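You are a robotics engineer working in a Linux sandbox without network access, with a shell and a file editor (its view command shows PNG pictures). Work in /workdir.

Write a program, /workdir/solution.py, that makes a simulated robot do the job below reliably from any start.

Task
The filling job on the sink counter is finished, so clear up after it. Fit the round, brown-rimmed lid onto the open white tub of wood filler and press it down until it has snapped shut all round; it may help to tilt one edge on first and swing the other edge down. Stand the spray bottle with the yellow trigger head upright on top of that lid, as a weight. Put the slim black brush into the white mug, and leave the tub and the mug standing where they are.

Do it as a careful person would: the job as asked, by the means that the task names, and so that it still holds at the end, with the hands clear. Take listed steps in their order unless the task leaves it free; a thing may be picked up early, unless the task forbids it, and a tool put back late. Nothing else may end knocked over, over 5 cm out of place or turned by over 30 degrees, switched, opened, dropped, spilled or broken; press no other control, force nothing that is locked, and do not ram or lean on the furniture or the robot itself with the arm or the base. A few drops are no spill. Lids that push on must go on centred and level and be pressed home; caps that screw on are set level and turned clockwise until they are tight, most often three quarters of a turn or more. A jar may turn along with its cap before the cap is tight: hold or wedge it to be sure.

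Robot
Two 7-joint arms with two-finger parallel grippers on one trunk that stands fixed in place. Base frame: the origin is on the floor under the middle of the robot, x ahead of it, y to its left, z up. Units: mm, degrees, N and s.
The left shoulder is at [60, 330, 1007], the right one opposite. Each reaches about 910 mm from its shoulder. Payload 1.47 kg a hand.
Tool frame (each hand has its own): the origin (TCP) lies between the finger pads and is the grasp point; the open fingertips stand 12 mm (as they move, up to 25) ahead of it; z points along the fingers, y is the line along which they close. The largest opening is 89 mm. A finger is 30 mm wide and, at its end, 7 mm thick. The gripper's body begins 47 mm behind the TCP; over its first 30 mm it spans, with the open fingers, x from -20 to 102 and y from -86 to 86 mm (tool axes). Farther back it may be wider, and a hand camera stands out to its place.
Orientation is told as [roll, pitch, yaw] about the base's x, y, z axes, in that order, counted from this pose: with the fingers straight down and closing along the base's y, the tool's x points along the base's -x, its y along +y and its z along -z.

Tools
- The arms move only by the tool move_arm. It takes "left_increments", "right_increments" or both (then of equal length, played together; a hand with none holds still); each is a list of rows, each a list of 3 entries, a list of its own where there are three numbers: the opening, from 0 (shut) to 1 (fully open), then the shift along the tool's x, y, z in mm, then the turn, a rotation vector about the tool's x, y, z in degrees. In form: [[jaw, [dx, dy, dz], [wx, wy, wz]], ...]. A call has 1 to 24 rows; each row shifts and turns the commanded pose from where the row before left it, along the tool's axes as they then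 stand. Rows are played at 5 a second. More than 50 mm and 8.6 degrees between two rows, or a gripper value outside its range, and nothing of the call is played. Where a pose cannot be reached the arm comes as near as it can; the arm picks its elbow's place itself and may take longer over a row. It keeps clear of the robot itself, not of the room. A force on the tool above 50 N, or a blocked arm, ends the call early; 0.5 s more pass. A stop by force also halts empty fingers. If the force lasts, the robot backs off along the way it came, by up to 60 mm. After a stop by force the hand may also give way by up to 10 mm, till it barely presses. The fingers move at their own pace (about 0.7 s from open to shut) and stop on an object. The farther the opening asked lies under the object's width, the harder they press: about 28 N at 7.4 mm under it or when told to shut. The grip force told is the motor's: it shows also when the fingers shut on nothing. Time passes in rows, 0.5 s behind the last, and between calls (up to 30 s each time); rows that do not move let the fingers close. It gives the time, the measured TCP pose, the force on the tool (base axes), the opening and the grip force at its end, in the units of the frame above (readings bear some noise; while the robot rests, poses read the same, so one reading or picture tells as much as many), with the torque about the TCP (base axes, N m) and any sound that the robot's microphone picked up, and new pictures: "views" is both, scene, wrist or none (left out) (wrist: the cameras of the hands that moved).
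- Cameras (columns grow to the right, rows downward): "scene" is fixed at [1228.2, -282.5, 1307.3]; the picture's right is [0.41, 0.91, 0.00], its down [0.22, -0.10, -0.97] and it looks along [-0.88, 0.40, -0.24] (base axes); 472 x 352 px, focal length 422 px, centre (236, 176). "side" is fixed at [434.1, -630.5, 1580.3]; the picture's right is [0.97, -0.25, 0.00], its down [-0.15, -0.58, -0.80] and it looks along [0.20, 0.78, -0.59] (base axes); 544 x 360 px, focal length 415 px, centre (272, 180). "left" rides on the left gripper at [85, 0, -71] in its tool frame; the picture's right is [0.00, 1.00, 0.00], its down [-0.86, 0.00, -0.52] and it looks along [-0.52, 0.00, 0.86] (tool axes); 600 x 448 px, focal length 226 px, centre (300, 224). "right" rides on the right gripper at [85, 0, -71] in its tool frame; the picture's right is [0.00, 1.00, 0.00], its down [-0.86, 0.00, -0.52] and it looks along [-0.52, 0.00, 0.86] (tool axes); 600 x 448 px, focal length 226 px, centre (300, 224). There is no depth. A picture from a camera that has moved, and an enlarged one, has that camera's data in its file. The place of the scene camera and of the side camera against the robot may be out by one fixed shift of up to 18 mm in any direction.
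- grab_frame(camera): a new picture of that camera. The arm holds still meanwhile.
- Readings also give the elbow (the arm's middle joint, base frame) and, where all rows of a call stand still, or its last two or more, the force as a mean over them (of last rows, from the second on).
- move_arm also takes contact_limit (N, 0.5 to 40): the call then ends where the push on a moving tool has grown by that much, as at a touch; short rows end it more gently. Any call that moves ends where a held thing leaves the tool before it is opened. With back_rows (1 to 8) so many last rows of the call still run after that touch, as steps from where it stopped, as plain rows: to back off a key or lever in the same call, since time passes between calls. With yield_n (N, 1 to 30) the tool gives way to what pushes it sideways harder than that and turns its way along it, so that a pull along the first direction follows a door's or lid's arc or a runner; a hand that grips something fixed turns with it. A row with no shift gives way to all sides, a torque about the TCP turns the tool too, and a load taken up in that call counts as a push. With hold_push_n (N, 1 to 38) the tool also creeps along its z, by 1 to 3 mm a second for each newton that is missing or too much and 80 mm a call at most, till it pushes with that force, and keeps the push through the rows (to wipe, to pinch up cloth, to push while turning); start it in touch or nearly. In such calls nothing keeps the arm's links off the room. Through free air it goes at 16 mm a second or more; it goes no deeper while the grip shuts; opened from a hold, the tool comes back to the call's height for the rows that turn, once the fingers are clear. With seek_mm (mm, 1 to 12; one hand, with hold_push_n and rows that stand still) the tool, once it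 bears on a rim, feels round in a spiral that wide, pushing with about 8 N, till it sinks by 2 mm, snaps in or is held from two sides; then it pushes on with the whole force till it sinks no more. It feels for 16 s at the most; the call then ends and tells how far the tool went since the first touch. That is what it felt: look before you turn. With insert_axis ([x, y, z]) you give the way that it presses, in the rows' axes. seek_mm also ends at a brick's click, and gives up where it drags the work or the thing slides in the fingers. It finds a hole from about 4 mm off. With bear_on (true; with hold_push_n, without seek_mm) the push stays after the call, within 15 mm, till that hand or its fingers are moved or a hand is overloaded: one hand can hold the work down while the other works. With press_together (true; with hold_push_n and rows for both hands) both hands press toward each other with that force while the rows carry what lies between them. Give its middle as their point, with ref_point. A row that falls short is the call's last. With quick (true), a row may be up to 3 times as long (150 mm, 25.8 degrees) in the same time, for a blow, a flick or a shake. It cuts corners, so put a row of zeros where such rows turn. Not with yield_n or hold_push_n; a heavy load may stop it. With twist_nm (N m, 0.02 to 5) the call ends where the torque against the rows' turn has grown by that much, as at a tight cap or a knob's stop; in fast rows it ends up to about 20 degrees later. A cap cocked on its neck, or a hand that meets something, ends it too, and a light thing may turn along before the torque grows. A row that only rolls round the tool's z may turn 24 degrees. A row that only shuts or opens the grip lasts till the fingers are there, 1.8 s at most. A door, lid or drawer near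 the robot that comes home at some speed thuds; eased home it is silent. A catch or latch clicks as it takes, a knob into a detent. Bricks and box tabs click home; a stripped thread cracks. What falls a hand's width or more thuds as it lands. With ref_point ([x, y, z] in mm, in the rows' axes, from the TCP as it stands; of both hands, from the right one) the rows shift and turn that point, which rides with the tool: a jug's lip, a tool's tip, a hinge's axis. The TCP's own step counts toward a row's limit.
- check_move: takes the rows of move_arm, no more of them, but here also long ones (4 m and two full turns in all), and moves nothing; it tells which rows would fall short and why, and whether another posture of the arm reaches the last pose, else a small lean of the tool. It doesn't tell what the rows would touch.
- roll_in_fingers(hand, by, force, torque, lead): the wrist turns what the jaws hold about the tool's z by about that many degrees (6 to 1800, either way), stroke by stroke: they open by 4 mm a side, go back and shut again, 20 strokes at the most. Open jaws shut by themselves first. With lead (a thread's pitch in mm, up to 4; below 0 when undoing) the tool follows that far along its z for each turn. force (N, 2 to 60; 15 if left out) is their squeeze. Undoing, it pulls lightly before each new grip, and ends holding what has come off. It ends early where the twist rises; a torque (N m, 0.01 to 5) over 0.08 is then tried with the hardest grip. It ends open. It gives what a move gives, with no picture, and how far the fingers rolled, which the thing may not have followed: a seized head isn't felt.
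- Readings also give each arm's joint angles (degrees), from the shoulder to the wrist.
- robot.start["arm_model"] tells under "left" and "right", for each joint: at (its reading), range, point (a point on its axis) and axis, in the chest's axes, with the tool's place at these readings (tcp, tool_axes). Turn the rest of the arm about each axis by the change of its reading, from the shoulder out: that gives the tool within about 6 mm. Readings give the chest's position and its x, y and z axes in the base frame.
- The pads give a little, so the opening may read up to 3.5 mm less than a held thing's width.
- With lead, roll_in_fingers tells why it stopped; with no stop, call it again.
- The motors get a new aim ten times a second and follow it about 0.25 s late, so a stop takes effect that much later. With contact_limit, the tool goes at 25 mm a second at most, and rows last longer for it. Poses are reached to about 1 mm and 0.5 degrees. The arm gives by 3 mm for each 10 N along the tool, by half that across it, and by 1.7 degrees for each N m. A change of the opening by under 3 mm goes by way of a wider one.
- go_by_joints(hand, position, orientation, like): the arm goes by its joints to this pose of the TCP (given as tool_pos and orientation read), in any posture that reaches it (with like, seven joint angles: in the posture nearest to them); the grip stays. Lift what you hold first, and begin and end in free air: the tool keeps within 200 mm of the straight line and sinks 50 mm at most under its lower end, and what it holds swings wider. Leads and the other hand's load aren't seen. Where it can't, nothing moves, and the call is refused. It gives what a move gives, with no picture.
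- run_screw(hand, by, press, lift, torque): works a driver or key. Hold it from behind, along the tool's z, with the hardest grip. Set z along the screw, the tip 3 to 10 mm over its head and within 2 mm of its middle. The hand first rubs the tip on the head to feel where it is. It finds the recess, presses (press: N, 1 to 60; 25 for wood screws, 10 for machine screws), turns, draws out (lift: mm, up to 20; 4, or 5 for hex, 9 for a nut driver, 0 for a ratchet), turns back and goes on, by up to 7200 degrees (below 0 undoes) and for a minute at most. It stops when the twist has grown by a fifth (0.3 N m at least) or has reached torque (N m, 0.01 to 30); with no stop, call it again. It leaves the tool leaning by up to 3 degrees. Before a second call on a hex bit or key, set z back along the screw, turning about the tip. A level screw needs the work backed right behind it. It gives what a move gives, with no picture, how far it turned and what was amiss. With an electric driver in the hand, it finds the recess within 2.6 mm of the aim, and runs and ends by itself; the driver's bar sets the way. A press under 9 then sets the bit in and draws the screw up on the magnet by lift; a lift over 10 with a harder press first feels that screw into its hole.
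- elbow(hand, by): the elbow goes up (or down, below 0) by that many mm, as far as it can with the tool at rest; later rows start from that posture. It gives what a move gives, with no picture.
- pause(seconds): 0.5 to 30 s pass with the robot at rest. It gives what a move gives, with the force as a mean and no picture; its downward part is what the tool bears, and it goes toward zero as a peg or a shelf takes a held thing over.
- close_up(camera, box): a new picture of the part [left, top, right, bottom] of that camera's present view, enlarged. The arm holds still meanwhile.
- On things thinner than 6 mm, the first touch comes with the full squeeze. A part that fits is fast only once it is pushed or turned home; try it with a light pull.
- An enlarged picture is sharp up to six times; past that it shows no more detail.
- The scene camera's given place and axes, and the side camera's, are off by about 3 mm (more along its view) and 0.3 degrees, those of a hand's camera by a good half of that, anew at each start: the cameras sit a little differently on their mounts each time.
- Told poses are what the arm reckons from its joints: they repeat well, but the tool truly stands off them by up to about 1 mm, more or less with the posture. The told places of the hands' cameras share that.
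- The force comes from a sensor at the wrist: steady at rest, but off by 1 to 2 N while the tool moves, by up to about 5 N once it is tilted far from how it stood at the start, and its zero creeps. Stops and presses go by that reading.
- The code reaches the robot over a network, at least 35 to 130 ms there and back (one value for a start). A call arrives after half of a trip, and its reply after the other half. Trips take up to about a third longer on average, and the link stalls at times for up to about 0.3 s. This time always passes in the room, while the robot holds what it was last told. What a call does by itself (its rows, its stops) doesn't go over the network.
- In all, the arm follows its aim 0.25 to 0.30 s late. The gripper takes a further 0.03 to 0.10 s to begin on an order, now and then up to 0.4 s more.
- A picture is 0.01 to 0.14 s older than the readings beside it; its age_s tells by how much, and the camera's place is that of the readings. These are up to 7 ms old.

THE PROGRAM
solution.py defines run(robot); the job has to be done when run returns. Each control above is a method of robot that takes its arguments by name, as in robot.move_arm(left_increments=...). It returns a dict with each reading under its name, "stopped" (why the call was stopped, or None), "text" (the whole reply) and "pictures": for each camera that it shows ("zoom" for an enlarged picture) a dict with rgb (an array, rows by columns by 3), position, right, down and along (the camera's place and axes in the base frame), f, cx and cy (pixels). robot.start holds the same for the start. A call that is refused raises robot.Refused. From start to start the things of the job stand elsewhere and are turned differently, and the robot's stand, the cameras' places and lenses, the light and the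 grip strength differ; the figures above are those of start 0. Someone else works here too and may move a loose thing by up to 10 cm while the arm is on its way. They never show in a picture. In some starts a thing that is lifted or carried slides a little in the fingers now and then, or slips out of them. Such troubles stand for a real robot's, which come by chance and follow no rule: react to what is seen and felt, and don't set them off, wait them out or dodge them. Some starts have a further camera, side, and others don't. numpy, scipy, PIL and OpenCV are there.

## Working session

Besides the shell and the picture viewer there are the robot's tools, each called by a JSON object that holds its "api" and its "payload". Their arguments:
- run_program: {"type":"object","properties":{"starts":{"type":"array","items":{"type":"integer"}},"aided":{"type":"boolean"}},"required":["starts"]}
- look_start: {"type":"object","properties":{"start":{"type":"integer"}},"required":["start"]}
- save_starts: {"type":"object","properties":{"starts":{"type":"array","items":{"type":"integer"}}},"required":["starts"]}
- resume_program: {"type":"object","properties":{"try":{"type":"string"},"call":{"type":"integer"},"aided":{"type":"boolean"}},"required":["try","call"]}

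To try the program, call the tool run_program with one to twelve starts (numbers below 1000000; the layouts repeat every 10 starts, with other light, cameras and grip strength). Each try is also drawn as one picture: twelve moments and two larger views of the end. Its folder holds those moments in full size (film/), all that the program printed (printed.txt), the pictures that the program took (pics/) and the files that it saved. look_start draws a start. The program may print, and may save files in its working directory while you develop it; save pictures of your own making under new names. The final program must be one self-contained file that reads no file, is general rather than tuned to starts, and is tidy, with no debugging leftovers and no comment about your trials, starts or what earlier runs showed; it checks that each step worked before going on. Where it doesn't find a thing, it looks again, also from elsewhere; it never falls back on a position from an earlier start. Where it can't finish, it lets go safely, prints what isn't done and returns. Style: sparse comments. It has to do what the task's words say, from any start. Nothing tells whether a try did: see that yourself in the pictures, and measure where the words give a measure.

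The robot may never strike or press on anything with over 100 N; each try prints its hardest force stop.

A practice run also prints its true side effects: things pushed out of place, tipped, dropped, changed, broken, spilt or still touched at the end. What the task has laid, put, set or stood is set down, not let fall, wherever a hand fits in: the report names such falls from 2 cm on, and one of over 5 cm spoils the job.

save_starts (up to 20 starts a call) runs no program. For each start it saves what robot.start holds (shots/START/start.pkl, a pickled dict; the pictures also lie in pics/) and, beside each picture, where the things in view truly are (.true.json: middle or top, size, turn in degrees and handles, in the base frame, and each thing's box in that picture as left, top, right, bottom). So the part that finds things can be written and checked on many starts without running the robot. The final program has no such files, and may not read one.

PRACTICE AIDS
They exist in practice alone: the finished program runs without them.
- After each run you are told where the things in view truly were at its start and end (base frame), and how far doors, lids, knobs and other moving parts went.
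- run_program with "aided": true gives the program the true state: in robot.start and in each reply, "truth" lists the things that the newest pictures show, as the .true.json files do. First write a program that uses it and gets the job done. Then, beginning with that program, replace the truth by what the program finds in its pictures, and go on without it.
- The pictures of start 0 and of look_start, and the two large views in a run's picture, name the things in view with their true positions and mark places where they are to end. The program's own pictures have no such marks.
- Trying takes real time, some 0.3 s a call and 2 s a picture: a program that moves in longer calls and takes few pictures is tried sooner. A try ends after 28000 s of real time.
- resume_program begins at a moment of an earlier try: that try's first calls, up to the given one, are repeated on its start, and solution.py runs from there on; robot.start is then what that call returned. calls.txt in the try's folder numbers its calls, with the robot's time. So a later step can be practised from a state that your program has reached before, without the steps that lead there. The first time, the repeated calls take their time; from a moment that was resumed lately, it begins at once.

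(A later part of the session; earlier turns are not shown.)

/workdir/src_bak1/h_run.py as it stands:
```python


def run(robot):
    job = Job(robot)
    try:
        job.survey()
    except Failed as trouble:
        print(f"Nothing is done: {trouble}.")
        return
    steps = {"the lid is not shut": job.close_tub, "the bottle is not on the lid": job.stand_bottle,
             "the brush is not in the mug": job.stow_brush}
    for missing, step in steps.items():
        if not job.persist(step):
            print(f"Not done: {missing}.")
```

```bash
cd /workdir && cat src/g_job.py src/h_run.py
```

```text
# ---------------------------------------------------------------- the job

class Job:
    def __init__(self, robot):
        self.room, self.mishaps = Room(), (Failed, robot.Refused)
        self.things = self.room.things
        self.arms = [Arm(robot, self.room, hand) for hand in HANDS]
        self.arms[0].other, self.arms[1].other = self.arms[::-1]
        self.eyes = Eyes(robot, self.room, self.arms)
        self.waiting = {}
        self.top_felt = False

    def busy(self, arms):
        return [arm for arm in arms if length(arm.pos - self.waiting.get(arm.hand, np.zeros(3))) > 5]

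    def glance(self, arm, bearing):
        for way in best_ways(glance_ways(arm, bearing), 15, from_here=True)[:1]:
            arm.play([way.stops[1].pose], 30, 8)

    def survey(self):
        """Look about until the counter and the things on it are found."""
        for i, bearings in enumerate(((-55, 35), (10, -25), (-90, 70), (-25, 5))):
            for arm, bearing in zip(self.arms, bearings):
                self.glance(arm, bearing)
            self.eyes.gather(HANDS)
            if i > 0 and self.eyes.survey():
                break
        else:
            raise Failed("the lid, the tub, the mug and the bottle are not all to be seen")
        self.withdraw()
        self.eyes.gather(HANDS)
        self.eyes.place_counter()
        for name in ("tub", "mug", "bottle", "brush"):
            self.eyes.find(name)
        self.eyes.find_handle()

    def withdraw(self):
        """Send the free arms to where they are out of the way and watch the counter."""
        middle = at(np.mean(list(self.things.values()), 0), self.room.counter.top + 40)
        for arm in self.busy(arm for arm in self.arms if not arm.load):
            begin(watch_ways(arm, middle), "a place to wait", 25)
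            self.waiting[arm.hand] = arm.pos

    def start(self, ways, what, need=6.0):
        """Begin the best way; an arm that is at work goes on if it does nearly as well."""
        own = [way for way in ways if [way.arm] == self.busy(self.arms)]
        if own:
            try:
                return begin(own, what, need, least=45)
            except Failed:
                pass
        self.withdraw()
        return begin(ways, what, need)

    def locate(self, name):
        """Where the thing is now; looks from other places if it is not seen from here."""
        if not self.eyes.find(name):
            self.withdraw()
            if not self.eyes.find(name, everywhere=True) and not self.look_round(lambda: self.eyes.find(name, everywhere=True)):
                raise Lost(f"the {name} is nowhere to be seen")
        return self.things[name]

    def look_round(self, found):
        """Look at the counter from further places until found() says so."""
        counter, seen = self.room.counter, False
        for v, arm in itertools.product((300, 480, 120), [arm for arm in self.arms if not arm.load]):
            try:
                begin(watch_ways(arm, counter.corner + counter.axes @ [-80, v, 0], (360, 440, 520)), "a place to look from", 25)
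            except Failed:
                continue
            seen = found()
            self.withdraw()
            if seen:
                break
        return seen

    def drift(self, name):
        """How far the thing stands from where it was last seen."""
        before = self.things[name]
        return self.locate(name) - before

    def has_moved(self, name, tolerance=8.0):
        """Whether the thing is seen elsewhere; a hand that hides it does not count as that."""
        before = self.things[name]
        if self.eyes.find(name) and length((self.things[name] - before)[:2]) > tolerance:
            return True
        self.things[name] = before
        return False

    # The lid

    def pinch_spot(self):
        """A place at the front edge that the lid can slide to and be pinched at."""
        counter, lid = self.room.counter, self.things["lid"]
        best = (-np.inf, None)
        for along in (0, 40, -40, 80, -80, 120, 160, -120, 200, 250):
            spot = lid + counter.edge * along + counter.inward * (LID_INSET - counter.inset(lid))
            path = np.linspace(lid, spot, 12) + UP * 5
            gaps = np.min([self.room.thing_distance(name, path) for name in self.things if name != "lid"]
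                          + [counter.SINK_U - counter.local(path)[:, 0]], 0) - LID_R
            if not LID_R < (spot - counter.corner) @ counter.edge < counter.EDGE_LENGTH - LID_R:
                continue
            self.things["lid"] = spot
            ways = best_ways(lid_ways(self.arms, self.room, spot), 3)
            self.things["lid"] = lid
            if ways:
                worth = ways[0].worth - 0.05 * abs(along) + 2 * min(0, gaps.min() - min(gaps[0], 8))
                best = max(best, (worth, spot), key=lambda pair: pair[0])
            if best[0] > 45:
                break
        if best[1] is None:
            raise Failed("there is no place at the counter's edge where the lid can be pinched")
        return best[1]

    def touch(self, way, spot, above=8.0, below=6.0):
        """Feel with the fingertips for the surface at the spot; gives its height."""
        arm = way.arm
        arm.move((spot + way.offset + UP * above, arm.aim[1]), step=15)
        if not arm.feel(-UP * (above + below)):
            arm.shift(UP * 45)
            raise Failed("the fingertips did not meet the lid")
        return arm.pos[2] - way.offset[2]

    def slide_lid(self):
        """Slide the lid until its rim overhangs the counter's edge."""
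        counter = self.room.counter
        spot, way = self.pinch_spot(), None
        for _ in range(10):
            lid = self.things["lid"]
            if abs(counter.inset(lid) - LID_INSET) < 3 and abs((spot - lid) @ counter.edge) < 20:
                return
            finger = UP * LID_H + counter.inward * 10
            if not way:
                way = self.start(fingertip_ways(self.arms, [lid + finger, spot + finger], ["lid"]), "the lid")
                if length(self.drift("lid")) > 15:
                    raise Failed("the lid was moved")
            height = self.touch(way, self.things["lid"] + finger, *(() if self.top_felt else (18, 14)))
            if self.has_moved("lid"):
                way.arm.shift(UP * 50)
                raise Failed("the lid was moved")
            if not self.top_felt:
                self.room.set_top(height - LID_H + 0.3)
                self.eyes.place_counter()
                self.top_felt, counter = True, self.room.counter
                spot = at(spot + counter.inward * (LID_INSET - counter.inset(spot)), counter.top)
            way.arm.shift(-UP * 5.5)
            way.arm.shift(at(spot - self.things["lid"], 0), step=6)
            way.arm.shift(UP * 50)
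            self.things["lid"] = spot
            if length(self.drift("lid")) > 40:
                way = None
        raise Failed("the lid would not slide to the counter's edge")

    def lay_lid_back(self, arm, pinch, away):
        """Set the held lid's far edge where it lay, and swing the pinched edge down about it."""
        (pos, rot), high = pinch.pose, self.room.counter.top + TUB_H + CARRY
        arc = [(pos + 2 * LID_R * (rot[:, 2] * (1 - math.cos(angle)) + UP * math.sin(angle)), rot)
               for angle in np.radians(np.linspace(np.clip(arm.load.droop, 0, 90), 0, 7))]
        arm.move((at(arm.aim[0], high), arm.aim[1]), (at(arc[0][0], high), rot), (arc[0][0] + UP * 30, rot), step=15, degrees=4)
        arm.feel(-UP * 30, 3.0, 3.0)
        arm.move(*arc[1:], step=4)
        arm.release(away.opening)
        arm.move(away.pose, step=8)

    def take_lid(self):
        """Pinch the overhanging rim and bring the lid high over the tub."""
        way = self.start(lid_ways(self.arms, self.room, self.things["lid"]), "the lid's rim", 3)
        arm, (before, pinch, lift, rise, above, _, _) = way.arm, way.stops
        if self.has_moved("lid", 6):
            raise Failed("the lid was moved")
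        if not arm.play([pinch.pose], 6, 5, contact_limit=6) or self.has_moved("lid", 6):
            arm.move(before.pose, step=10)
            raise Failed("the lid did not come between the fingers")
        lift.load.middle, lift.load.droop = PINCH, 0.0
        arm.take(lift.load, 6, 13, lambda: self.lay_lid_back(arm, pinch, before))
        arm.move(lift.pose, step=8)
        arm.move(rise.pose, above.pose, step=20)
        return arm

    def hook_lid(self, arm):
        """Hook the held lid's far edge on the tub, swing the near edge down and let go."""
        lid, (start, rot) = arm.load, arm.aim

        def hooked(tilt, over, high):
            return hooked_pose(self.things["tub"], rot, lid.middle, lid.droop, tilt, over, high)

        for _ in range(8):
            over_tub = self.eyes.held_lid(arm)
            if lid.droop > STEEPEST:
                raise Failed("the lid has swung down in the fingers")
            hover, tilt = hooked(0, 0, max(HOVER, 16 + 2 * LID_R * math.sin(math.radians(lid.droop)))), max(20, lid.droop)
            if over_tub and length(hover[0] - arm.aim[0]) > 8:
                arm.move(hover, step=15)
                continue
            if over_tub:
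                arm.move(hooked(tilt, 12, 20), step=10, degrees=4)
                arm.move(hooked(tilt, 12, -3), hooked(20, 12, -3), hooked(20, 7, -1), step=3)
                arm.move(hooked(20, -2, 0.5), step=1.5)
                arm.move(hooked(10, -1, 0.5), step=2, degrees=1.5)
                if self.eyes.held_lid(arm) and length((hooked(10, -1, 0.5)[0] - arm.aim[0])[:2]) < 8:
                    break
                arm.shift(UP * 35, step=10)
            arm.move((at(arm.aim[0], start[2]), rot), step=15, degrees=5)
            self.locate("tub")
            arm.move(hooked(0, 0, CARRY), step=20)
        else:
            raise Failed("the lid could not be lined up with the tub")
        arm.shift(UP * 2)
        arm.release(17)
        self.things["lid"] = self.things["tub"] + UP * (SEATED_H - LID_H)
        arm.shift(-arm.aim[1][:, 2] * 25, step=3)
        arm.shift(-rot[:, 2] * 25 + UP * 30)

    def nudge_lid(self, low):
        """Push in the side of the lid that hangs over the tub's rim."""
        way = self.start(nudge_ways(self.arms, self.things["lid"], low), "the lid's low side")
        if not self.has_moved("lid"):
            way.arm.move(way.stops[1].pose, step=10)
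            way.arm.play([way.stops[2].pose], 2, 5, contact_limit=8)
            way.arm.move(way.stops[1].pose, way.stops[0].pose, step=10)

    def press(self, way, spot):
        """Press on the spot with about 27 N; gives its height under that force."""
        arm = way.arm
        arm.move((spot + way.offset + UP * 3, arm.aim[1]), step=15)
        rest = arm.force[2]
        for depth in (14, 6, 3, 3):
            if not arm.play([(arm.aim[0] - UP * depth, arm.aim[1])], 2.5, 5) or arm.force[2] - rest > 24:
                break
        height = arm.pos[2] - way.offset[2]
        arm.move((spot + way.offset + UP * 8, arm.aim[1]), step=8)
        return height

    def press_lid(self):
        """Centre the lid on the tub and press it until it has snapped shut all round."""
        top = self.room.counter.top
        for attempt in range(6):
            middle = self.things["lid"] + UP * LID_H
            way = self.start(fingertip_ways(self.arms, [middle, *ring(middle, 44, 4)], ["lid", "tub"]), "the lid on the tub")
            arm, drift = way.arm, self.drift("lid")
            if self.things["lid"][2] < top + TUB_H / 2:
                raise Failed("the lid has come off the tub")
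            if length(drift) > 15:
                continue
            middle = at(middle + drift, top + SEATED_H)
            heights = []
            for spot in ring(middle, 44, 4):
                heights.append(self.touch(way, spot, 16 if len(heights) < 2 else max(heights) + 4 - middle[2] + np.ptp(heights)))
                arm.shift(UP * 18)
            print("rim", np.array(heights) - top)
            if np.ptp(heights) > 1.3 and attempt < 4:
                arm.shift(UP * 30)
                self.nudge_lid(unit(np.array([heights[2] - heights[0], heights[3] - heights[1], 1e-6])))
                self.locate("lid")
                continue
            middle[2] = np.mean(heights)
            heights = [self.press(way, spot) - top for spot in (middle, *ring(middle, 44, 4))]
            arm.shift(UP * 35)
            print("pressed", np.array(heights), [arm.snaps for arm in self.arms])
            if max(heights) < SHUT_H + (3.0 if any(arm.snaps for arm in self.arms) else -1.5):
                self.things["lid"] = at(self.things["lid"], top + SHUT_H - LID_H)
                self.things["tub"] = at(self.things["lid"], top)
                return
        raise Failed("the lid has not snapped shut")

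    def close_tub(self):
        if self.locate("lid")[2] < self.room.counter.top + TUB_H / 2:
            self.locate("tub")
            self.slide_lid()
            self.hook_lid(self.take_lid())
        self.press_lid()

    # The bottle

    def swing(self, arm):
        """How far to the side the held bottle's weight hangs from where it should, and whether the hand bears it."""
        force, moment = (arm.weigh() - arm.load.tare) @ arm.rot.T
        if force[2] > -3:
            return np.zeros(3), False
        return at(np.cross(force, moment) / (force @ force) - arm.rot[:, 2] * NECK_AHEAD, 0), True

    def bear(self, arm, pose):
        """Carry the bottle to the pose, and feel on the way whether it still hangs as it was taken."""
        for part in between(arm.aim, pose, 80, 40):
            arm.move(part, step=20, degrees=4)
            swing, borne = self.swing(arm)
            print("swing", swing, borne, arm.opening)
            if not borne or length(swing) > 20 or arm.opening < arm.held_width - 5:
                raise Failed("the bottle has slid in the fingers")

    def leave_bottle(self, arm, level):
        """Let go of the bottle that stands at this level; the fingers first sink from under its head if it has slid."""
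        tare, slid = arm.load.tare, arm.pos[2] - level - NECK_H
        arm.load = None
        for opening in np.linspace(arm.opening, 76, max(1, round(slid / 9)) + 1)[1:]:
            arm.asked = opening
            arm.shift(-UP * (slid / round(slid / 9) if slid > 9 else 0), step=3)
        for _ in range(3):
            if ((arm.weigh() - tare) @ arm.rot.T)[0, 2] > -2:
                break
            arm.shift(-UP * 6, step=3)
        arm.shift(-unit(at(arm.aim[1][:, 2], 0)) * 85, step=10)

    def stand_bottle_back(self, arm, foot, grasp, above):
        """Stand the held bottle plumb near where it was taken."""
        pos, rot = above.pose
        swing = rot @ arm.rot.T @ self.swing(arm)[0]
        if length(swing) > 28:
            rot = turn(np.cross(UP, swing), min(25, math.degrees(length(swing) / 170))) @ rot
        arm.move((at(pos, arm.aim[0][2]), rot), step=20, degrees=4)
        arm.feel(UP * (grasp.pose[0][2] - 6 - arm.aim[0][2]), 4.0, 3.0)
        self.things["bottle"] = foot + at(pos - grasp.pose[0], 0)
        self.leave_bottle(arm, foot[2])

    def take_bottle(self, goal):
        way = self.start(bottle_ways(self.arms, self.room, goal), "the bottle", 4)
        arm, (before, grasp, lift, rise, *_) = way.arm, way.stops
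        drift, foot = self.drift("bottle"), self.things["bottle"]
        if length(drift) > 10:
            raise Failed("the bottle was moved")
        for stop in (before, grasp, lift, rise):
            stop.pose = (stop.pose[0] + drift, stop.pose[1])
        arm.move(before.pose)
        for pose in between(before.pose, grasp.pose, 30, 5):
            if not arm.play([pose], 10, 5, contact_limit=4) or self.has_moved("bottle"):
                arm.move(before.pose, step=10)
                raise Failed("the bottle did not come between the fingers")
        arm.take(lift.load, NECK_WIDTH - 8, NECK_WIDTH + 6, lambda: self.stand_bottle_back(arm, foot, grasp, lift))
        arm.move(lift.pose, step=5)
        self.bear(arm, rise.pose)
        return way

    def stand_bottle(self):
        self.withdraw()
        goal = self.locate("lid") + UP * LID_H
        if length(self.locate("bottle") - goal) < 12:
            return
        way = self.take_bottle(goal)
        arm, (*_, above, down, _) = way.arm, way.stops
        for _ in range(3):
            drift = at(self.things["lid"] - goal, 0)
            self.bear(arm, (above.pose[0] + drift, above.pose[1]))
            if self.has_moved("lid"):
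                continue
            met = arm.feel(-UP * (BOTTLE_GAP + 8), 4.0, 3.0)
            if met and not self.has_moved("lid", 12):
                break
            arm.move((above.pose[0] + drift, above.pose[1]), step=10)
        else:
            raise Failed("the bottle did not come to stand on the lid")
        print("down", arm.pos - down.pose[0])
        self.things["bottle"] = goal + drift
        self.leave_bottle(arm, goal[2])
        self.withdraw()
        if length(self.locate("lid") + UP * LID_H - self.locate("bottle")) > 12:
            raise Failed("the bottle does not stand on the middle of the lid")

    # The brush

    def brush_way(self, straight=True):
        """The best way to pinch the brush among those that let it go into the mug, or None."""
        mug, best, worth = self.things["mug"], None, -np.inf
        for pick in best_ways(brush_pick_ways(self.arms, self.room, END_GRIPS), 5, enough=30)[:40]:
            if worth > pick.worth - 20:
                break
            ways = brush_carry_ways(pick.arm, mug, pick.load, pick.stops) if straight else brush_drop_ways(pick.arm, mug, pick.load)
            for way in best_ways(ways, 5, enough=1)[:1]:
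                if way.worth - pick.cost > worth:
                    best, worth = Way(pick.arm, way.stops if straight else pick.stops, grip=pick.grip), way.worth - pick.cost
        return best

    def lay_brush(self, arm, above, down):
        """Lay the held brush on the counter, with the hand going from the stop above to the place down."""
        if length(arm.aim[0] - above.pose[0]) > 1:
            begin([Way(arm, [above])], "a place for the brush", 0)
        arm.feel(down - above.pose[0] - UP * 4, 3.0, 3.0)
        arm.release(BRUSH_GAP)
        arm.shift((above.pose[0] - down) * 2.5, step=10)

    def take_brush(self, way):
        way = begin([way], "the brush", 5)
        arm, axis = way.arm, self.room.brush_axis
        if length(self.drift("brush")) > 10 or axis @ self.room.brush_axis < 0.98:
            raise Failed("the brush was moved")
        pos, rot = brush_grip(self.room, *way.grip)
        back = way.stops[0].pose[0] - way.stops[1].pose[0]
        load = brush_load(self.room, way.grip[0], (pos, rot))
        above = Stop(pos + back * 0.45, rot, 10, ["counter"], load)
        if arm.play([above.pose], 6, 5, contact_limit=5) and not self.has_moved("brush"):
            if arm.play([(pos + UP * 5, rot)], 5, 5, contact_limit=5) and arm.feel(-UP * 8):
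                arm.shift(UP * 1.0)
            if arm.pos[2] < pos[2] + 4 and not self.has_moved("brush"):
                print("brush", way.grip, arm.hand, arm.pos - pos)
                arm.take(load, 4, 13, lambda: self.lay_brush(arm, above, pos))
                del self.things["brush"]
                arm.move(above.pose, step=10)
                return arm
        arm.move((pos + back, rot), step=12)
        raise Failed("the brush did not come between the fingers")

    def shift_brush(self):
        """Take a brush that lies awkwardly out into the open."""
        for pick in best_ways(brush_pick_ways(self.arms, self.room, ANY_GRIPS), 5)[:10]:
            for way in best_ways(brush_shift_ways(self.room, pick), 5, enough=1)[:1]:
                arm = self.take_brush(way)
                arm.shift(way.by, step=12)
                self.lay_brush(arm, Stop(*arm.aim, 10), arm.aim[0] + way.stops[1].pose[0] - way.stops[2].pose[0])
                return self.withdraw()
        raise Failed("there is no way to take the brush")

    def carry_brush(self, arm):
        """Bring the held brush over the mug; gives the stops over it, in it and away from it."""
        mug, here = self.things["mug"], Stop(*arm.aim, 10, ["counter", "mug", "tub", "wall"], arm.load)
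        for way in best_ways(brush_carry_ways(arm, mug, arm.load, [here]), 3, from_here=True)[:1]:
            arm.move(*[stop.pose for stop in way.stops[1:4]], step=20, degrees=6)
            return way.stops[3:]
        arm.shift(UP * 30)
        return begin(brush_drop_ways(arm, mug, arm.load), "the mug").stops

    def stow_brush(self):
        self.withdraw()
        self.locate("mug")
        if "brush" not in self.things and self.eyes.brush_in_mug():
            return
        if self.room.handle is None:
            self.eyes.find_handle()
        for straight in (True, True, False):
            self.locate("brush")
            way = self.brush_way(straight)
            if way:
                break
            self.shift_brush()
        else:
            raise Failed("there is no way to bring the brush into the mug")
        arm = self.take_brush(way)
        for _ in range(5):
            above, (pos, rot), (away, _) = (stop.pose for stop in self.carry_brush(arm))
            swing, drift = self.eyes.held_brush(arm), self.drift("mug")
            if swing > 4 or length(drift) > 12:
                continue
            arm.move((above[0] + drift, rot))
            met = arm.feel(pos + drift - UP * 8 - arm.aim[0], 2.0, 4)
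            print("in mug", met, arm.pos - pos - drift, arm.opening)
            if not self.has_moved("mug", 15) and met and arm.pos[2] < pos[2] + 25:
                break
            arm.move((above[0] + drift, rot), step=10)
        else:
            raise Failed("the brush did not go into the mug")
        arm.shift(UP * 2)
        arm.release(22)
        arm.shift(away - pos, step=8)
        self.withdraw()
        self.locate("mug")
        if not self.eyes.brush_in_mug() and not self.look_round(self.eyes.brush_in_mug):
            raise Failed("the brush is not seen in the mug")

    # Mishaps

    def recover(self):
        """Set down what is held, where it was taken or else where it is, and bring the arms back."""
        for attempt in range(4):
            try:
                for arm in self.arms:
                    if arm.load and attempt < 2:
                        arm.load.put_back()
                    elif arm.load:
                        arm.feel(-UP * 300, 4.0, 4.0)
                        arm.release(arm.opening + 25)
                        arm.shift(-arm.aim[1][:, 2] * 60)
                return self.withdraw()
            except self.mishaps as trouble:
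                print(trouble)

    def persist(self, step, patience=8):
        """Do the step, beginning anew after each mishap; tells whether it got done."""
        while patience > 0:
            try:
                step()
                return True
            except self.mishaps as trouble:
                print(trouble)
                patience -= 4 if isinstance(trouble, Lost) else 1
                self.recover()
        return False


def run(robot):
    job = Job(robot)
    try:
        job.survey()
    except job.mishaps as trouble:
        print(f"Nothing is done: {trouble}.")
        return
    shut = job.persist(job.close_tub)
    weighted = shut and job.persist(job.stand_bottle)
    stowed = job.persist(job.stow_brush)
    weighted = weighted and job.persist(job.stand_bottle)  # only looks, if the bottle still stands there
    for done, what in ((shut, "shutting the tub"), (weighted, "standing the bottle on the lid"),
                       (stowed, "putting the brush into the mug")):
        print(f"{'Done' if done else 'Not done'}: {what}.")
```

```bash
cd /workdir && cat devlog.py devres2.py sl.py ed.py; ls runs | tail -20
```

```text
"""Development wrapper: logs what the real eyes find against the truth (aided) and dumps the looks."""
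import sys,os,pickle,time
sys.path.insert(0,'/workdir')
import lib
from devworld import *
LOG=open('log.txt','w')
def log(*a): print(*a,file=LOG,flush=True)
class Spy:
    def __init__(s,robot): s._r=robot; s.start=robot.start; s.Refused=robot.Refused; s.T={}; s.fresh={}; s.clock=0; s.n=0; s.pics=[]; s.take(robot.start)
    def take(s,rep):
        t={t['name']:t for t in rep.get('truth') or []}; s.T.update(t); s.fresh.update(t); s.clock=rep.get('clock',s.clock)
    def __getattr__(s,k):
        f=getattr(s._r,k)
        def g(**kw):
            rep=f(**kw); s.take(rep); s.n+=1
            if k in('close_up','grab_frame'): s.pics.append((kw['camera'],dict(list(rep['pictures'].values())[0])))
            heard=rep['text'].partition('heard:')[2].split('\n')[0]
            if heard: log('    heard',s.n,heard)
            if rep.get('stopped') and 'contact_limit' not in kw: log('    STOP',s.n,rep['stopped'])
            return rep
        return g
def foot(t,name):
    r=Room(); set_truth(r,{NAMES[name]:t}); p=r.things[name]
    if name=='lid': p[2]=t['centre'][2]-4.7
    return p
class LogEyes(Eyes):
    k=0
    def look(self,points,skip):
        self.robot.pics=[]; views=Eyes.look(self,points,skip); self.k+=1
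        pics={c:{**p,'rgb':cv2.imencode('.jpg',p['rgb'],[1,93])[1]} for c,p in self.robot.pics}
        state={h:dict(pos=a.pos,rot=a.rot,opening=a.opening,posture=a.posture,load=a.load and (a.load.name,a.load.points)) for h,a in self.arms.items()}
        pickle.dump(dict(label=(skip+('handle',))[0],pics=pics,truth=dict(self.robot.fresh),arms=state,things=dict(self.room.things),axis=self.room.brush_axis,offsets=dict(self.offsets),counter=(self.room.counter.corner,self.room.counter.degrees)),open('look_%03d.pkl'%self.k,'wb'))
        return views
    def spot(self,name,views,middle,reach):
        t0=time.process_time(); s=Eyes.spot(self,name,views,middle,reach); t=self.robot.fresh.get(NAMES[name]); self.robot.fresh={}
        err=''
        if s and t:
            e=s.foot-foot(t,name); err='err %s%s'%(e,' BAD' if length(e)>7 and s.merit>LIKELY else '')+(' yaw %.0f'%((s.degrees-t['yaw']+180)%360-180) if name=='brush' else '')+(' tilt %d'%t['tilt'] if t['tilt']>1 else '')
        log('  %.0fs #%d L%d'%(self.robot.clock,self.robot.n,self.k),name,reach,s and '%s moved %.0f merit %.2f'%(s.foot,length((s.foot-middle)[:2]),s.merit),s and ' '.join('%s%d/%d'%(v.camera[:2],q[1]*100,q[0]*100) for v,q in zip(views,s.shares)),err,'%.1fs'%(time.process_time()-t0))
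        return s
    def survey(self):
        self.log={}; ok=Eyes.survey(self)
        for k,s in self.log.items():
            t=self.robot.T.get(NAMES[k]); log('survey',k,s and (s.foot,round(s.merit,2),t and s.foot-foot(t,k)))
        log('offsets',self.offsets); return ok
    def place_counter(self):
        Eyes.place_counter(self); log('counter',self.room.counter.corner,round(self.room.counter.degrees,1))
    def held_lid(self,arm):
        self.robot.fresh={}
        try: r=Eyes.held_lid(self,arm)
        except Failed as e: r=e
        x,sh,vs,parts,_=self.log; T=self.robot.fresh; err='tilt %s'%T.get('lid',{}).get('tilt')
        if len(x)>4 and 'lid' in T and NAMES['tub'] in T:
            (o,(p,R)),_=parts(x); tub=foot(T[NAMES['tub']],'tub'); err='rel err %s true rel %s tilt %d'%((p+R[:,2]*LID_H/2-at(x[4:],self.room.counter.top))-(T['lid']['centre']-tub),T['lid']['centre']-tub,T['lid']['tilt'])
        log('  %.0fs #%d L%d'%(self.robot.clock,self.robot.n,self.k),'held_lid',r,x,' '.join(v.camera[:2]+','.join('%d/%d'%tuple(u[::-1]*100) for u in q) for v,q in zip(vs,sh)),err)
        if isinstance(r,Failed): raise r
        return r
    def held_brush(self,arm):
        self.robot.fresh={}; r=Eyes.held_brush(self,arm); t=self.robot.fresh.get(NAMES['brush'])
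        log('  %.0fs #%d L%d'%(self.robot.clock,self.robot.n,self.k),'held_brush %.2f %d'%self.log,t and (t['centre']-arm.pos)@arm.rot-arm.load.points[3]); return r
    def find_handle(self):
        Eyes.find_handle(self); log('  handle',self.room.handle is not None and round(azimuth(self.room.handle)),self.robot.T.get(NAMES['mug'],{}).get('yaw'))
    def brush_in_mug(self):
        r=Eyes.brush_in_mug(self); log('  %.0fs #%d L%d'%(self.robot.clock,self.robot.n,self.k),'brush_in_mug',r,'%.2f'%self.log); return r
def dev_run(robot):
    spy=Spy(robot); lib.Eyes=LogEyes
    def both(*a):
        log('>> %.0fs #%d'%(spy.clock,spy.n),*a)
        if not (a and isinstance(a[0],str) and a[0] in ('rim','pressed','swing','down','brush','in mug') or str(a[0]).startswith('Done')): print('%.0fs #%d'%(spy.clock,spy.n),*a)
    lib.print=both
    pickle.dump({k:v for k,v in robot.start.items() if k!='pictures'},open('start.pkl','wb'))
    lib.run(spy); print('end %.0fs'%spy.clock,spy.n,'calls')
from devlog import *
from devlog import log
import json
def resumed_job(robot,run,look):
    """A Job at a moment of a logged run."""
    S=pickle.load(open('/workdir/runs/%s/start.pkl'%run,'rb')); d=pickle.load(open('/workdir/runs/%s/look_%03d.pkl'%(run,look),'rb'))
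    now=robot.pause(seconds=.5); pics={}
    for c in ('scene','side','right','left'):
        try: pics[c]=robot.grab_frame(camera=c)['pictures'][c]
        except robot.Refused: pass
    robot.start.update({**S,**now,'pictures':pics})
    spy=Spy(robot); lib.Eyes=LogEyes
    def both(*a): log('>> %.0fs #%d'%(spy.clock,spy.n),*a); print('%.0fs #%d'%(spy.clock,spy.n),*a)
    lib.print=both
    job=lib.Job(spy); job.room.counter=Counter(*d['counter']); job.things.update(d['things']); job.room.brush_axis=d['axis']; job.eyes.offsets=dict(d['offsets']); job.top_felt=True
    pickle.dump(S,open('start.pkl','wb'))
    return job,spy,d
def show(job,names=('lid','tub')):
    r=job.eyes.robot; r.fresh={}; r.grab_frame(camera='scene')
    print([(n,r.T[NAMES[n]]['centre'],r.T[NAMES[n]]['tilt']) for n in names],[(a.pos,a.opening,a.force) for a in job.arms if a.load])
import sys
from dset import *
run=glob.glob('/workdir/runs/'+sys.argv[1])[0]; ims=[]
for n in sys.argv[2:]:
    d=load(run+'/look_%03d.pkl'%int(n))
    print(n,{k:(t['centre'],t['tilt']) for k,t in d['truth'].items() if k in NAMES.values()},{h:(a['pos'],a['opening']) for h,a in d['arms'].items()})
    for c in ('scene','side','right','left'):
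        im=cv2.resize(d['pics'][c]['rgb'],(400,300),interpolation=cv2.INTER_AREA) if c in d['pics'] else np.zeros((300,400,3),np.uint8)
        cv2.putText(im,n+' '+c,(3,14),0,.5,(255,255,0)); ims.append(im)
sheet(ims,4)
def edit(p,*pairs):
    s=open(p).read()
    for a,b in pairs:
        assert s.count(a)==1,(p,a,s.count(a))
        s=s.replace(a,b)
    open(p,'w').write(s)
def span(p,a,b,new):
    s=open(p).read(); i=s.index(a); j=s.index(b,i) if b else len(s)
    open(p,'w').write(s[:i]+new+s[j:])
027_start21
028_start21
029_start21
030_start21
031_start21
032_start27
033_start27
034_start27
035_start10
035_start2
035_start21
035_start27
035_start36
035_start4
036_start2
036_start41
036_start43
036_start44
036_start45
036_start48
```

```bash
cd /workdir && for r in runs/03[56]*; do echo $r; grep -E "held_lid|slipped|swung" $r/log.txt | cut -c1-190 | head -8; done; sed -n 85,104p runs/036_start2/calls.txt | cut -c1-200
```

```text
runs/035_start10
  110s #95 L15 held_lid True [   0.7    1.8   73.9    1.   687.5 -109.6] sc85/100,96/100 ri65/66,65/66 le53/53,64/74 si86/100,89/100 rel err [-0.  -0.4 -0. ] true rel [  0.   0. 207.] tilt 1
  113s #100 L16 held_lid True [   0.3    1.3   73.5    1.2  687.4 -109.4] sc93/100,96/100 ri66/66,94/100 le61/61,43/55 si92/100,76/100 rel err [ 0.4 -0.3 -0.8] true rel [ -1.   1. 144.] tilt
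  123s #108 L17 held_lid True [   0.2    1.5   77.9    1.7  687.2 -109.4] sc83/100,58/100 ri45/66,81/88 le48/53,35/53 si97/100,43/100 rel err [-0.6  0.4  0.1] true rel [ 4. -1. 99.] tilt 11
runs/035_start2
  114s #94 L15 held_lid True [   0.4    0.2   71.4    0.8  662.9 -127.5] sc32/77,89/100 ri46/58,66/66 le61/61,87/90 si94/100,86/100 rel err [-0.1 -0.6 -0.4] true rel [ -1.   0. 209.] tilt 1
  117s #99 L16 held_lid True [  -0.    -0.    70.9    0.9  662.6 -127.3] sc31/81,88/100 ri54/58,87/98 le67/67,64/68 si89/100,68/100 rel err [ 0.  -0.5 -1. ] true rel [ -1.   1. 144.] tilt 1
  127s #107 L17 held_lid True [   0.1    0.2   70.8    1.1  660.4 -126.6] sc27/77,65/94 ri40/58,61/86 le54/61,49/61 si93/100,35/100 rel err [ 0.2 -0.1 -0.4] true rel [ 0.  0. 99.] tilt 10
>> 305s #280 the brush slipped out of the fingers
runs/035_start21
  115s #97 L15 held_lid True [   0.8    0.5   73.8    0.6  686.3 -175.9] sc87/100,97/100 ri67/70,66/66 le62/63,83/96 si93/100,93/100 rel err [-0.2  0.4 -0.4] true rel [  1.  -1. 208.] tilt 1
  118s #102 L16 held_lid True [   0.7    0.5   73.9    0.7  686.4 -175.9] sc87/100,90/100 ri70/70,85/100 le65/65,66/79 si88/100,72/100 rel err [-0.2  0.1 -0.6] true rel [  0.   0. 144.] tilt
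  128s #110 L17 held_lid True [   0.3    0.3   73.1    1.2  683.5 -175.1] sc87/93,59/100 ri44/66,74/89 le52/61,43/66 si95/100,36/100 rel err [ 0.3  0.3 -1.1] true rel [  1.   0. 100.] tilt 1
runs/035_start27
  116s #98 L15 held_lid True [   0.4   -0.2   71.2    1.   716.  -140.1] sc92/100,90/100 ri58/70,66/66 le59/59,87/90 si94/100,57/100 rel err [-1. -1.  0.] true rel [  1.   1. 208.] tilt 1
  119s #103 L16 held_lid True [   0.6   -0.4   71.4    1.2  716.2 -139.9] sc86/100,90/100 ri57/70,93/100 le63/63,66/74 si81/100,52/100 rel err [-1.3 -0.5  0. ] true rel [  1.   0. 143.] tilt
  129s #111 L17 held_lid True [   0.4   -0.6   71.8    1.6  714.2 -139.7] sc78/91,60/100 ri48/66,81/90 le53/59,49/62 si93/100,25/100 rel err [-0.3  0.3 -0.3] true rel [ 1.  0. 99.] tilt 11
runs/035_start36
  121s #99 L15 held_lid True [   0.9    1.2   70.6    0.6  651.6 -139.5] sc87/100,94/100 ri52/66,66/66 le63/63,88/94 si81/91,90/100 rel err [0.  0.5 0.2] true rel [ -1.  -1. 208.] tilt 1
  124s #104 L16 held_lid True [   0.7    0.5   70.7    0.8  651.3 -139.2] sc87/100,94/100 ri61/66,85/98 le69/69,68/74 si84/93,80/100 rel err [-0.2  0.4 -0.6] true rel [  0.   0. 144.] tilt 1
  134s #112 L17 held_lid True [   0.6    0.6   71.3    1.   648.6 -138.1] sc93/100,45/100 ri49/66,74/86 le55/63,54/66 si73/85,48/100 rel err [-0.5 -0.1  0.3] true rel [ 2.  0. 98.] tilt 10
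runs/035_start4
  128s #109 L17 held_lid True [   2.4   -0.5   70.8    2.7  421.6 -568.1] sc93/100,95/100 ri54/62,64/66 le36/36,52/68 si79/87,84/100 rel err [ 0.5  0.4 -0.5] true rel [ -1.  -1. 206.] tilt 3
  130s #114 L18 held_lid True [   2.1   -0.3   71.5    3.2  421.6 -568.1] sc84/100,96/100 ri47/66,87/100 le37/40,18/18 si78/89,67/100 rel err [ 0.5  0.5 -0.1] true rel [ -1.  -1. 141.] tilt 
  140s #122 L19 held_lid True [   2.5   -0.2   71.7    3.3  421.  -567.2] sc95/100,47/100 ri38/66,69/90 le35/40,19/22 si87/91,40/93 rel err [-0.4  0.5  0. ] true rel [ 0. -1. 98.] tilt 10
runs/036_start2
  102s #97 L16 held_lid True [  -1.    -0.9   80.3   93.7  661.2 -127.3] sc15/72,90/100 ri28/68,38/66 le48/48,72/90 si88/93,89/100 rel err [-1.3 -0.4 -0.5] true rel [-46.  17. 154.] tilt 93
>> 102s #97 the lid has swung down in the fingers
>> 115s #101 the lid slipped out of the fingers
>> 248s #314 the brush slipped out of the fingers
runs/036_start41
  97s #100 L16 held_lid True [  -0.8    0.6   70.8    0.9  686.6 -173.1] sc89/100,83/85 ri53/58,66/66 le63/63,83/96 si89/91,71/100 rel err [-0.3  0.1 -0.2] true rel [  1.   0. 208.] tilt 1
  99s #105 L17 held_lid True [  -1.3    0.3   70.5    1.1  686.5 -173. ] sc91/100,83/85 ri65/70,84/96 le67/67,68/79 si82/91,57/95 rel err [-0.1  0.4 -0.3] true rel [  0.   0. 143.] tilt 1
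  109s #113 L18 held_lid True [  -1.2   -2.2   69.9    1.8  686.3 -173.1] sc91/100,23/79 ri52/72,45/86 le42/61,42/66 si78/85,28/87 rel err [-2.5  0.6  2. ] true rel [ 1.  0. 99.] tilt 10
runs/036_start43
  99s #89 L14 held_lid True [   1.     0.6   72.1    0.4  625.5 -173.1] sc87/100,95/100 ri52/62,66/66 le57/57,73/79 si93/100,87/100 rel err [ 0.1 -0.3 -0.1] true rel [  0.  -1. 208.] tilt 1
  101s #94 L15 held_lid True [   0.7    0.6   72.     0.4  625.4 -173.2] sc87/100,90/100 ri53/62,94/100 le63/63,56/64 si89/100,66/100 rel err [-0.3 -0.8 -0.1] true rel [  0.   1. 143.] tilt 
  112s #102 L16 held_lid True [   0.7    0.1   71.8    0.8  623.1 -172.3] sc87/100,49/100 ri44/66,79/90 le46/55,43/57 si95/100,34/100 rel err [ 0.8  0.4 -0.4] true rel [ 1. -1. 99.] tilt 10
runs/036_start44
  119s #114 L18 held_lid True [  -1.4   -0.7   71.7    2.6  418.5 -567.2] sc86/100,85/100 ri58/66,65/66 le0/0,40/46 si96/100,84/100 rel err [ 0.1  0.7 -0.3] true rel [ -1.   0. 207.] tilt 3
  121s #118 L19 held_lid True [  -1.5   -0.5   72.2    2.7  418.4 -567.9] sc87/100,87/100 ri56/66,91/98 si84/100,65/100 rel err [-0.3  0.5 -0.4] true rel [  0.   0. 142.] tilt 3
  131s #126 L20 held_lid True [  -1.5   -0.8   72.4    2.7  418.2 -566.2] sc78/100,62/100 ri52/66,73/84 le0/0,0/0 si94/100,37/100 rel err [ 0.5  0.6 -0.5] true rel [ 0. -2. 99.] tilt 10
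runs/036_start45
  112s #102 L16 held_lid True [   0.7   -0.2   72.3    0.8  660.7 -138.3] sc64/64,92/100 ri65/66,66/66 le63/63,88/94 si89/91,90/100 rel err [ 0.8  0.6 -0.5] true rel [ -1.  -1. 209.] tilt 1
  114s #107 L17 held_lid True [   0.3   -0.1   72.1    0.8  660.8 -138.4] sc69/69,86/93 ri66/66,88/100 le67/67,70/74 si81/91,81/100 rel err [ 0.5 -0.2  0. ] true rel [ -1.   1. 143.] tilt 1
  125s #115 L18 held_lid True [   1.     0.4   72.5    1.2  658.8 -137.6] sc46/60,63/81 ri48/66,66/89 le53/61,55/66 si78/89,46/96 rel err [-0.2 -0.3 -0.4] true rel [ 1.  0. 99.] tilt 10
runs/036_start48
  114s #108 L16 held_lid True [  -0.3    0.4   71.4    2.6  627.3 -176.8] sc83/85,90/100 ri52/79,57/68 le64/66,66/66 si91/100,54/100 rel err [-0.5  0.3 -0.4] true rel [  0.   0. 207.] tilt 3
  116s #113 L17 held_lid True [  -1.    -0.2   71.1    2.5  627.5 -176.7] sc83/87,90/100 ri57/81,52/66 le55/58,83/96 si82/100,50/100 rel err [ 0.  -0.6  0.2] true rel [ -1.   1. 142.] tilt 3
  127s #121 L18 held_lid True [   0.    -0.1   70.9    2.4  626.5 -176. ] sc72/87,54/98 ri53/79,28/60 le44/66,65/84 si91/93,16/100 rel err [ 0.1 -0.2  0.5] true rel [ 0. -1. 99.] tilt 10
85 93.5 s move_arm
86 93.5 s close_up
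87 93.6 s close_up
88 93.7 s close_up
89 93.7 s close_up
90 95.0 s pause
91 96.1 s move_arm
92 97.5 s move_arm
93 102.1 s move_arm
94 102.1 s close_up
95 102.2 s close_up
96 102.3 s close_up
97 102.3 s close_up
98 106.8 s move_arm
99 109.4 s move_arm
100 114.2 s move_arm
101 115.4 s move_arm
102 116.9 s go_by_joints
103 118.4 s go_by_joints
104 118.5 s close_up
```

```bash
cd /workdir && cat runs/036_start2/log.txt | cut -c1-200 | head -70; cat devworld.py | head -60
```

```text
survey lid (array([ 528.4, -232.1,  945.7]), 4.9, array([-0.6, -0.1,  0.4]))
survey tub (array([ 663.6, -128.7,  945.7]), 3.31, array([-0.4, -0.7,  0.7]))
survey mug (array([706.7,  14. , 945.7]), 3.47, array([ 1.3, -1.6,  0.7]))
survey bottle (array([612.5, 188.2, 945.7]), 2.14, array([1.5, 0.2, 0.7]))
offsets {'scene': array([0. , 6.5, 5.8]), 'side': array([-1.1,  6.3,  3.1])}
counter [ 401.7 -354.1  945.7] -45.5
  48s #21 L1 tub 16 [ 663.2 -128.6  945.7] moved 0 merit 2.50 sc91/100 ri93/100 le96/100 si88/100 err [-0.8 -0.6  0.7] 0.1s
  48s #25 L2 mug 16 [705.1  14.7 945.7] moved 2 merit 2.18 sc64/84 ri90/100 le90/100 si87/100 err [-0.3 -1.   0.7] 0.1s
  48s #29 L3 bottle 16 [609.6 187.1 945.7] moved 3 merit 1.48 sc69/100 ri45/81 le54/100 si92/100 err [-1.4 -0.9  0.7] 0.1s
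  48s #33 L4 brush 380 [560.   42.7 950.4] moved 109 merit 2.73 sc97/100 ri100/100 le97/100 si97/100 err [-0.   0.8  0.4] yaw 0 9.1s
  48s #37 L5 brush 16 [559.5  42.7 950.4] moved 0 merit 2.01 sc76/100 ri92/100 le81/100 si70/100 err [-0.5  0.8  0.4] yaw 1 0.3s
  handle False -45.0
  48s #45 L7 lid 16 [ 527.7 -232.1  945.7] moved 1 merit 2.76 sc99/100 ri97/100 le97/100 si100/100 err [-1.3 -0.1  0.4] 0.1s
  48s #49 L8 tub 16 [ 663.1 -128.5  945.7] moved 0 merit 2.51 sc91/100 ri94/100 le96/100 si88/100 err [-0.9 -0.5  0.7] 0.2s
  68s #55 L9 lid 16 [ 527.9 -232.   945.7] moved 0 merit 1.81 ri77/83 le100/100 si83/83 err [-1.1  0.   0.4] 0.1s
  72s #60 L10 lid 16 [ 528.1 -231.9  945.7] moved 0 merit 1.45 ri65/75 le81/83 si65/65 err [-0.9  0.1  0.4] 0.1s
counter [ 401.9 -354.4  945.2] -45.5
  79s #66 L11 lid 16 [ 451.  -216.7  945.2] moved 4 merit 1.75 ri74/81 le97/100 si83/87 err [-1.   0.3 -0.1] 0.0s
  83s #71 L12 lid 16 [ 451.7 -216.9  945.2] moved 1 merit 1.47 ri62/73 le83/85 si69/69 err [-1.3  0.1 -0.1] 0.0s
  85s #77 L13 lid 16 [ 448.6 -217.7  945.2] moved 2 merit 1.80 ri77/83 le97/100 si86/87 err [-0.4 -0.7 -0.1] 0.1s
  91s #84 L14 lid 16 [ 447.5 -217.3  945.2] moved 1 merit 2.68 sc100/100 ri91/100 le97/100 si98/100 err [-1.5 -0.3 -0.1] 0.1s
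  94s #89 L15 lid 16 [ 447.1 -217.   945.2] moved 2 merit 2.39 sc87/87 ri83/100 le79/79 si98/100 err [-1.9  0.  -0.1] 0.1s
  102s #97 L16 held_lid True [  -1.    -0.9   80.3   93.7  661.2 -127.3] sc15/72,90/100 ri28/68,38/66 le48/48,72/90 si88/93,89/100 rel err [-1.3 -0.4 -0.5] true rel [-46.  17. 154.] tilt 93
>> 102s #97 the lid has swung down in the fingers
    STOP 100 stopped in row 22 (right hand): the held thing left the tool; the commanded pose is now the measured one
>> 115s #101 the lid slipped out of the fingers
  118s #107 L17 lid 16 None None  0.0s
  118s #111 L18 lid 130 [ 512.8 -242.4  945.2] moved 69 merit 0.89 sc52/100 ri51/100 le53/100 si51/100 err [-1.2 -0.4 -0.1] tilt 180 0.3s
  118s #115 L19 lid 16 [ 512.3 -242.8  945.2] moved 1 merit 0.79 sc47/100 ri48/100 le53/100 si48/100 err [-1.7 -0.8 -0.1] tilt 180 0.1s
  118s #119 L20 tub 16 [ 663.1 -128.5  945.2] moved 2 merit 2.53 sc91/100 ri94/100 le97/100 si90/100 err [-0.9 -0.5  0.2] 0.1s
  124s #124 L21 lid 16 [ 512.9 -243.1  945.2] moved 1 merit 0.54 ri38/83 le56/100 si39/83 err [-1.1 -1.1 -0.1] tilt 180 0.0s
  124s #128 L22 lid 130 [ 512.6 -243.   945.2] moved 0 merit 0.56 sc0/6 ri39/83 le54/100 si42/83 err [-1.4 -1.  -0.1] tilt 180 0.3s
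  124s #132 L23 lid 16 [ 513.  -243.1  945.2] moved 0 merit 0.50 sc0/6 ri37/83 le53/100 si39/83 err [-1.  -1.1 -0.1] tilt 180 0.1s
>> 130s #135 the fingertips did not meet the lid
  134s #141 L24 lid 16 [ 512.2 -243.   945.2] moved 1 merit 0.79 sc47/100 ri48/100 le54/100 si48/100 err [-1.8 -1.  -0.1] tilt 180 0.1s
  134s #145 L25 tub 16 [ 663.  -128.6  945.2] moved 0 merit 2.55 sc91/100 ri96/100 le96/100 si90/100  0.1s
  140s #151 L26 lid 16 [ 513.  -243.3  945.2] moved 1 merit 0.38 sc1/100 ri35/83 le57/100 si40/83  0.1s
  140s #155 L27 lid 130 [ 512.9 -243.2  945.2] moved 1 merit 0.46 sc1/100 ri41/83 le56/100 si42/83  0.3s
  140s #159 L28 lid 16 [ 513.1 -243.2  945.2] moved 0 merit 0.37 sc1/100 ri37/83 le54/100 si40/83  0.1s
>> 146s #162 the fingertips did not meet the lid
  150s #168 L29 lid 16 [ 512.2 -242.9  945.2] moved 1 merit 0.65 sc16/32 ri48/100 le53/100 si45/100  0.1s
  150s #172 L30 tub 16 [ 663.  -128.6  945.2] moved 0 merit 2.04 sc20/24 ri94/100 le96/100 si90/100  0.2s
  155s #177 L31 lid 16 [ 513.  -243.4  945.2] moved 1 merit 0.55 sc14/34 ri38/79 le54/100 si38/87  0.1s
>> 160s #180 the fingertips did not meet the lid
  162s #185 L32 lid 16 [ 512.2 -243.1  945.2] moved 1 merit 0.71 sc22/40 ri48/100 le56/100 si45/100  0.1s
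  162s #189 L33 tub 16 [ 662.9 -128.7  945.2] moved 0 merit 2.09 sc28/34 ri94/100 le96/100 si90/100  0.1s
  166s #194 L34 lid 16 [ 512.8 -243.2  945.2] moved 1 merit 0.52 sc8/10 ri36/83 le51/100 si39/83  0.1s
  166s #198 L35 lid 130 [ 512.6 -243.   945.2] moved 0 merit 0.63 sc10/10 ri39/83 le53/100 si42/83  0.2s
  166s #202 L36 lid 16 [ 513.  -243.2  945.2] moved 0 merit 0.51 sc8/10 ri37/83 le50/100 si38/83  0.1s
>> 174s #205 the fingertips did not meet the lid
  176s #210 L37 lid 16 [ 512.2 -242.9  945.2] moved 1 merit 0.59 sc22/71 ri48/100 le53/100 si45/100  0.1s
  176s #214 L38 tub 16 [ 662.9 -128.6  945.2] moved 0 merit 2.04 sc38/86 ri94/100 le96/100 si90/100  0.1s
  181s #218 L39 lid 16 [ 512.8 -243.1  945.2] moved 1 merit 0.48 ri35/83 le52/100 si40/83  0.0s
  181s #221 L40 lid 130 [ 512.7 -242.8  945.2] moved 1 merit 0.60 ri41/83 le56/100 si42/83  0.3s
  181s #224 L41 lid 16 [ 513.1 -243.1  945.2] moved 0 merit 0.50 ri38/83 le52/100 si39/83  0.0s
>> 187s #227 the fingertips did not meet the lid
  189s #232 L42 lid 16 [ 512.2 -242.8  945.2] moved 1 merit 0.60 sc31/100 ri48/100 le53/100 si45/100  0.1s
  189s #236 L43 tub 16 [ 662.9 -128.6  945.2] moved 0 merit 2.32 sc70/100 ri94/100 le96/100 si90/100  0.2s
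  196s #241 L44 lid 16 [ 512.8 -242.9  945.2] moved 1 merit 0.54 ri38/83 le55/100 si40/83  0.1s
  196s #244 L45 lid 130 [ 512.6 -242.8  945.2] moved 0 merit 0.60 ri41/83 le55/100 si42/83  0.3s
  196s #247 L46 lid 16 [ 512.9 -242.9  945.2] moved 0 merit 0.51 ri35/83 le55/100 si39/83  0.1s
>> 202s #250 the fingertips did not meet the lid
  206s #256 L47 lid 16 [ 512.3 -243.   945.2] moved 1 merit 0.83 sc50/100 ri48/100 le55/100 si47/100  0.1s
  206s #260 L48 tub 16 [ 663.1 -128.7  945.2] moved 0 merit 2.54 sc92/100 ri94/100 le96/100 si90/100  0.2s
  212s #266 L49 lid 16 [ 513.1 -243.1  945.2] moved 1 merit 0.43 sc0/48 ri36/83 le54/100 si40/83  0.1s
  212s #270 L50 lid 130 [ 512.6 -242.8  945.2] moved 0 merit 0.49 sc0/48 ri38/83 le54/100 si43/83  0.4s
  212s #274 L51 lid 16 [ 513.  -243.   945.2] moved 0 merit 0.45 sc0/48 ri37/83 le55/100 si39/83  0.1s
>> 219s #277 the fingertips did not meet the lid
  222s #283 L52 mug 16 [705.   14.8 945.2] moved 0 merit 2.22 sc64/84 ri92/100 le93/100 si86/100  0.1s
  handle False -45.0
from lib import *
CORN={0:(435,-319),1:(432,-385),2:(405,-359),3:(400,-355),4:(94,-535),5:(403,-356),6:(403,-354),7:(470,-357),8:(372,-390),9:(401,-356)}
BOT={0:(662,207),1:(617,182),2:(611,188),3:(572,175),4:(615,-320),5:(624,175),6:(630,169),7:(695,175),8:(590,138),9:(578,181)}
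NAMES={'lid':'lid','tub':'wood filler tub','mug':'enamel mug','bottle':'spray bottle of green cleaner','brush':'black detail brush'}
def set_truth(room,T):
    for k,n in NAMES.items():
        if n in T:
            room.things[k]=at(T[n]['centre'],T[n]['foot_top_z'][0])
            if k=='mug': room.things[k]-=heading(T[n]['yaw'])*15
            if k=='brush': room.brush_axis=heading(T[n]['yaw']); room.things[k][2]=950; room.things[k]+=np.cross(UP,room.brush_axis)*6.8-room.brush_axis*3.5
def make(robot,T):
    room=Room(); b=np.array(T[NAMES['bottle']]['centre'][:2])
    k=min(BOT,key=lambda k:length(b-BOT[k]))
    room.counter=Counter(at(CORN[k],945),-90.2 if k==4 else -45.2); set_truth(room,T)
    arms=[Arm(robot,room,h) for h in HANDS]; arms[0].other,arms[1].other=arms[1],arms[0]
    return room,arms
class Fake:
    def __init__(s,start): s.start=start
def park(arm):
    sg=1 if arm.hand=='left' else -1
    q,ok=arm.chain.solve(arm.posture[None],np.array([200,sg*480,1300.]),turn(UP,sg*30)@TOOL_DOWN,30)
    arm.posture=q[0]; p,R=arm.chain.forward(q)[:2]; arm.pos,arm.rot=p[0],R[0]; arm.aim=(p[0],R[0])
import devlib
np.set_printoptions(precision=1,suppress=True)
def tr(reply): return {t['name']:t for t in reply['truth']}
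def ring(c,r,n=12): return np.array([c+heading(a)*r for a in np.arange(0,360,360/n)])
def snap(robot,P,r,label,cams=('scene','side'),names=('lid','tub')):
    for c in cams:
        if c in robot.start['pictures']:
            pic=robot.start['pictures'][c]; u=devlib.proj(pic,P); H,W=pic['rgb'].shape[:2]; s=pic['f']*r/((np.asarray(P)-pic['position'])@pic['along'])
            sx=min(s*W/H,W/2); sy=sx*H/W
            cx=np.clip(u[0],sx,W-sx); cy=np.clip(u[1],sy,H-sy)
            rep=robot.close_up(camera=c,box=[int(cx-sx),int(cy-sy),int(cx+sx),int(cy+sy)])
    T=tr(rep)
    print(label,[(n,T[NAMES[n]]['centre'],T[NAMES[n]]['tilt'],T[NAMES[n]]['foot_top_z']) for n in names if NAMES[n] in T])
    return T
def extra(rep):
    return [l for l in rep['text'].split('\n') if not l.startswith(('left_','right_','clock','chest','left joints','right joints'))]
def rest(arm):
    sg=1 if arm.hand=='left' else -1
    begin([Way(arm,[Stop(np.array([x,sg*y,1300.]),turn(UP,sg*yaw)@TOOL_DOWN,arm.asked)]) for x in (200,280) for y in (330,420,500) for yaw in (0,30)],'rest',25)
def tip_ways(arms,points,lift=35,touch=('lid',)):
    ways=[]
    for arm in arms:
        out=unit(at(points[0]-arm.chain.shoulder,0))
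        for lean in (0,15,30):
            for yaw in range(-90,91,30):
                R=turn(np.cross(UP,out),-lean)@turn(UP,azimuth(out)+yaw)@TOOL_DOWN
                low=max(np.array([[x,y,24.8] for x in(-15,15) for y in (-7,7)])@-R[2]); off=-R[:,2]*24.8; off[2]=low
                st=[Stop(points[0]+off+UP*lift,R,0)]+[Stop(p+off,R,0,touch) for p in points]+[Stop(points[-1]+off+UP*lift,R,0,touch)]
                ways.append(Way(arm,st,lean*.3+abs(yaw)*.03,off=off))
    return ways
```

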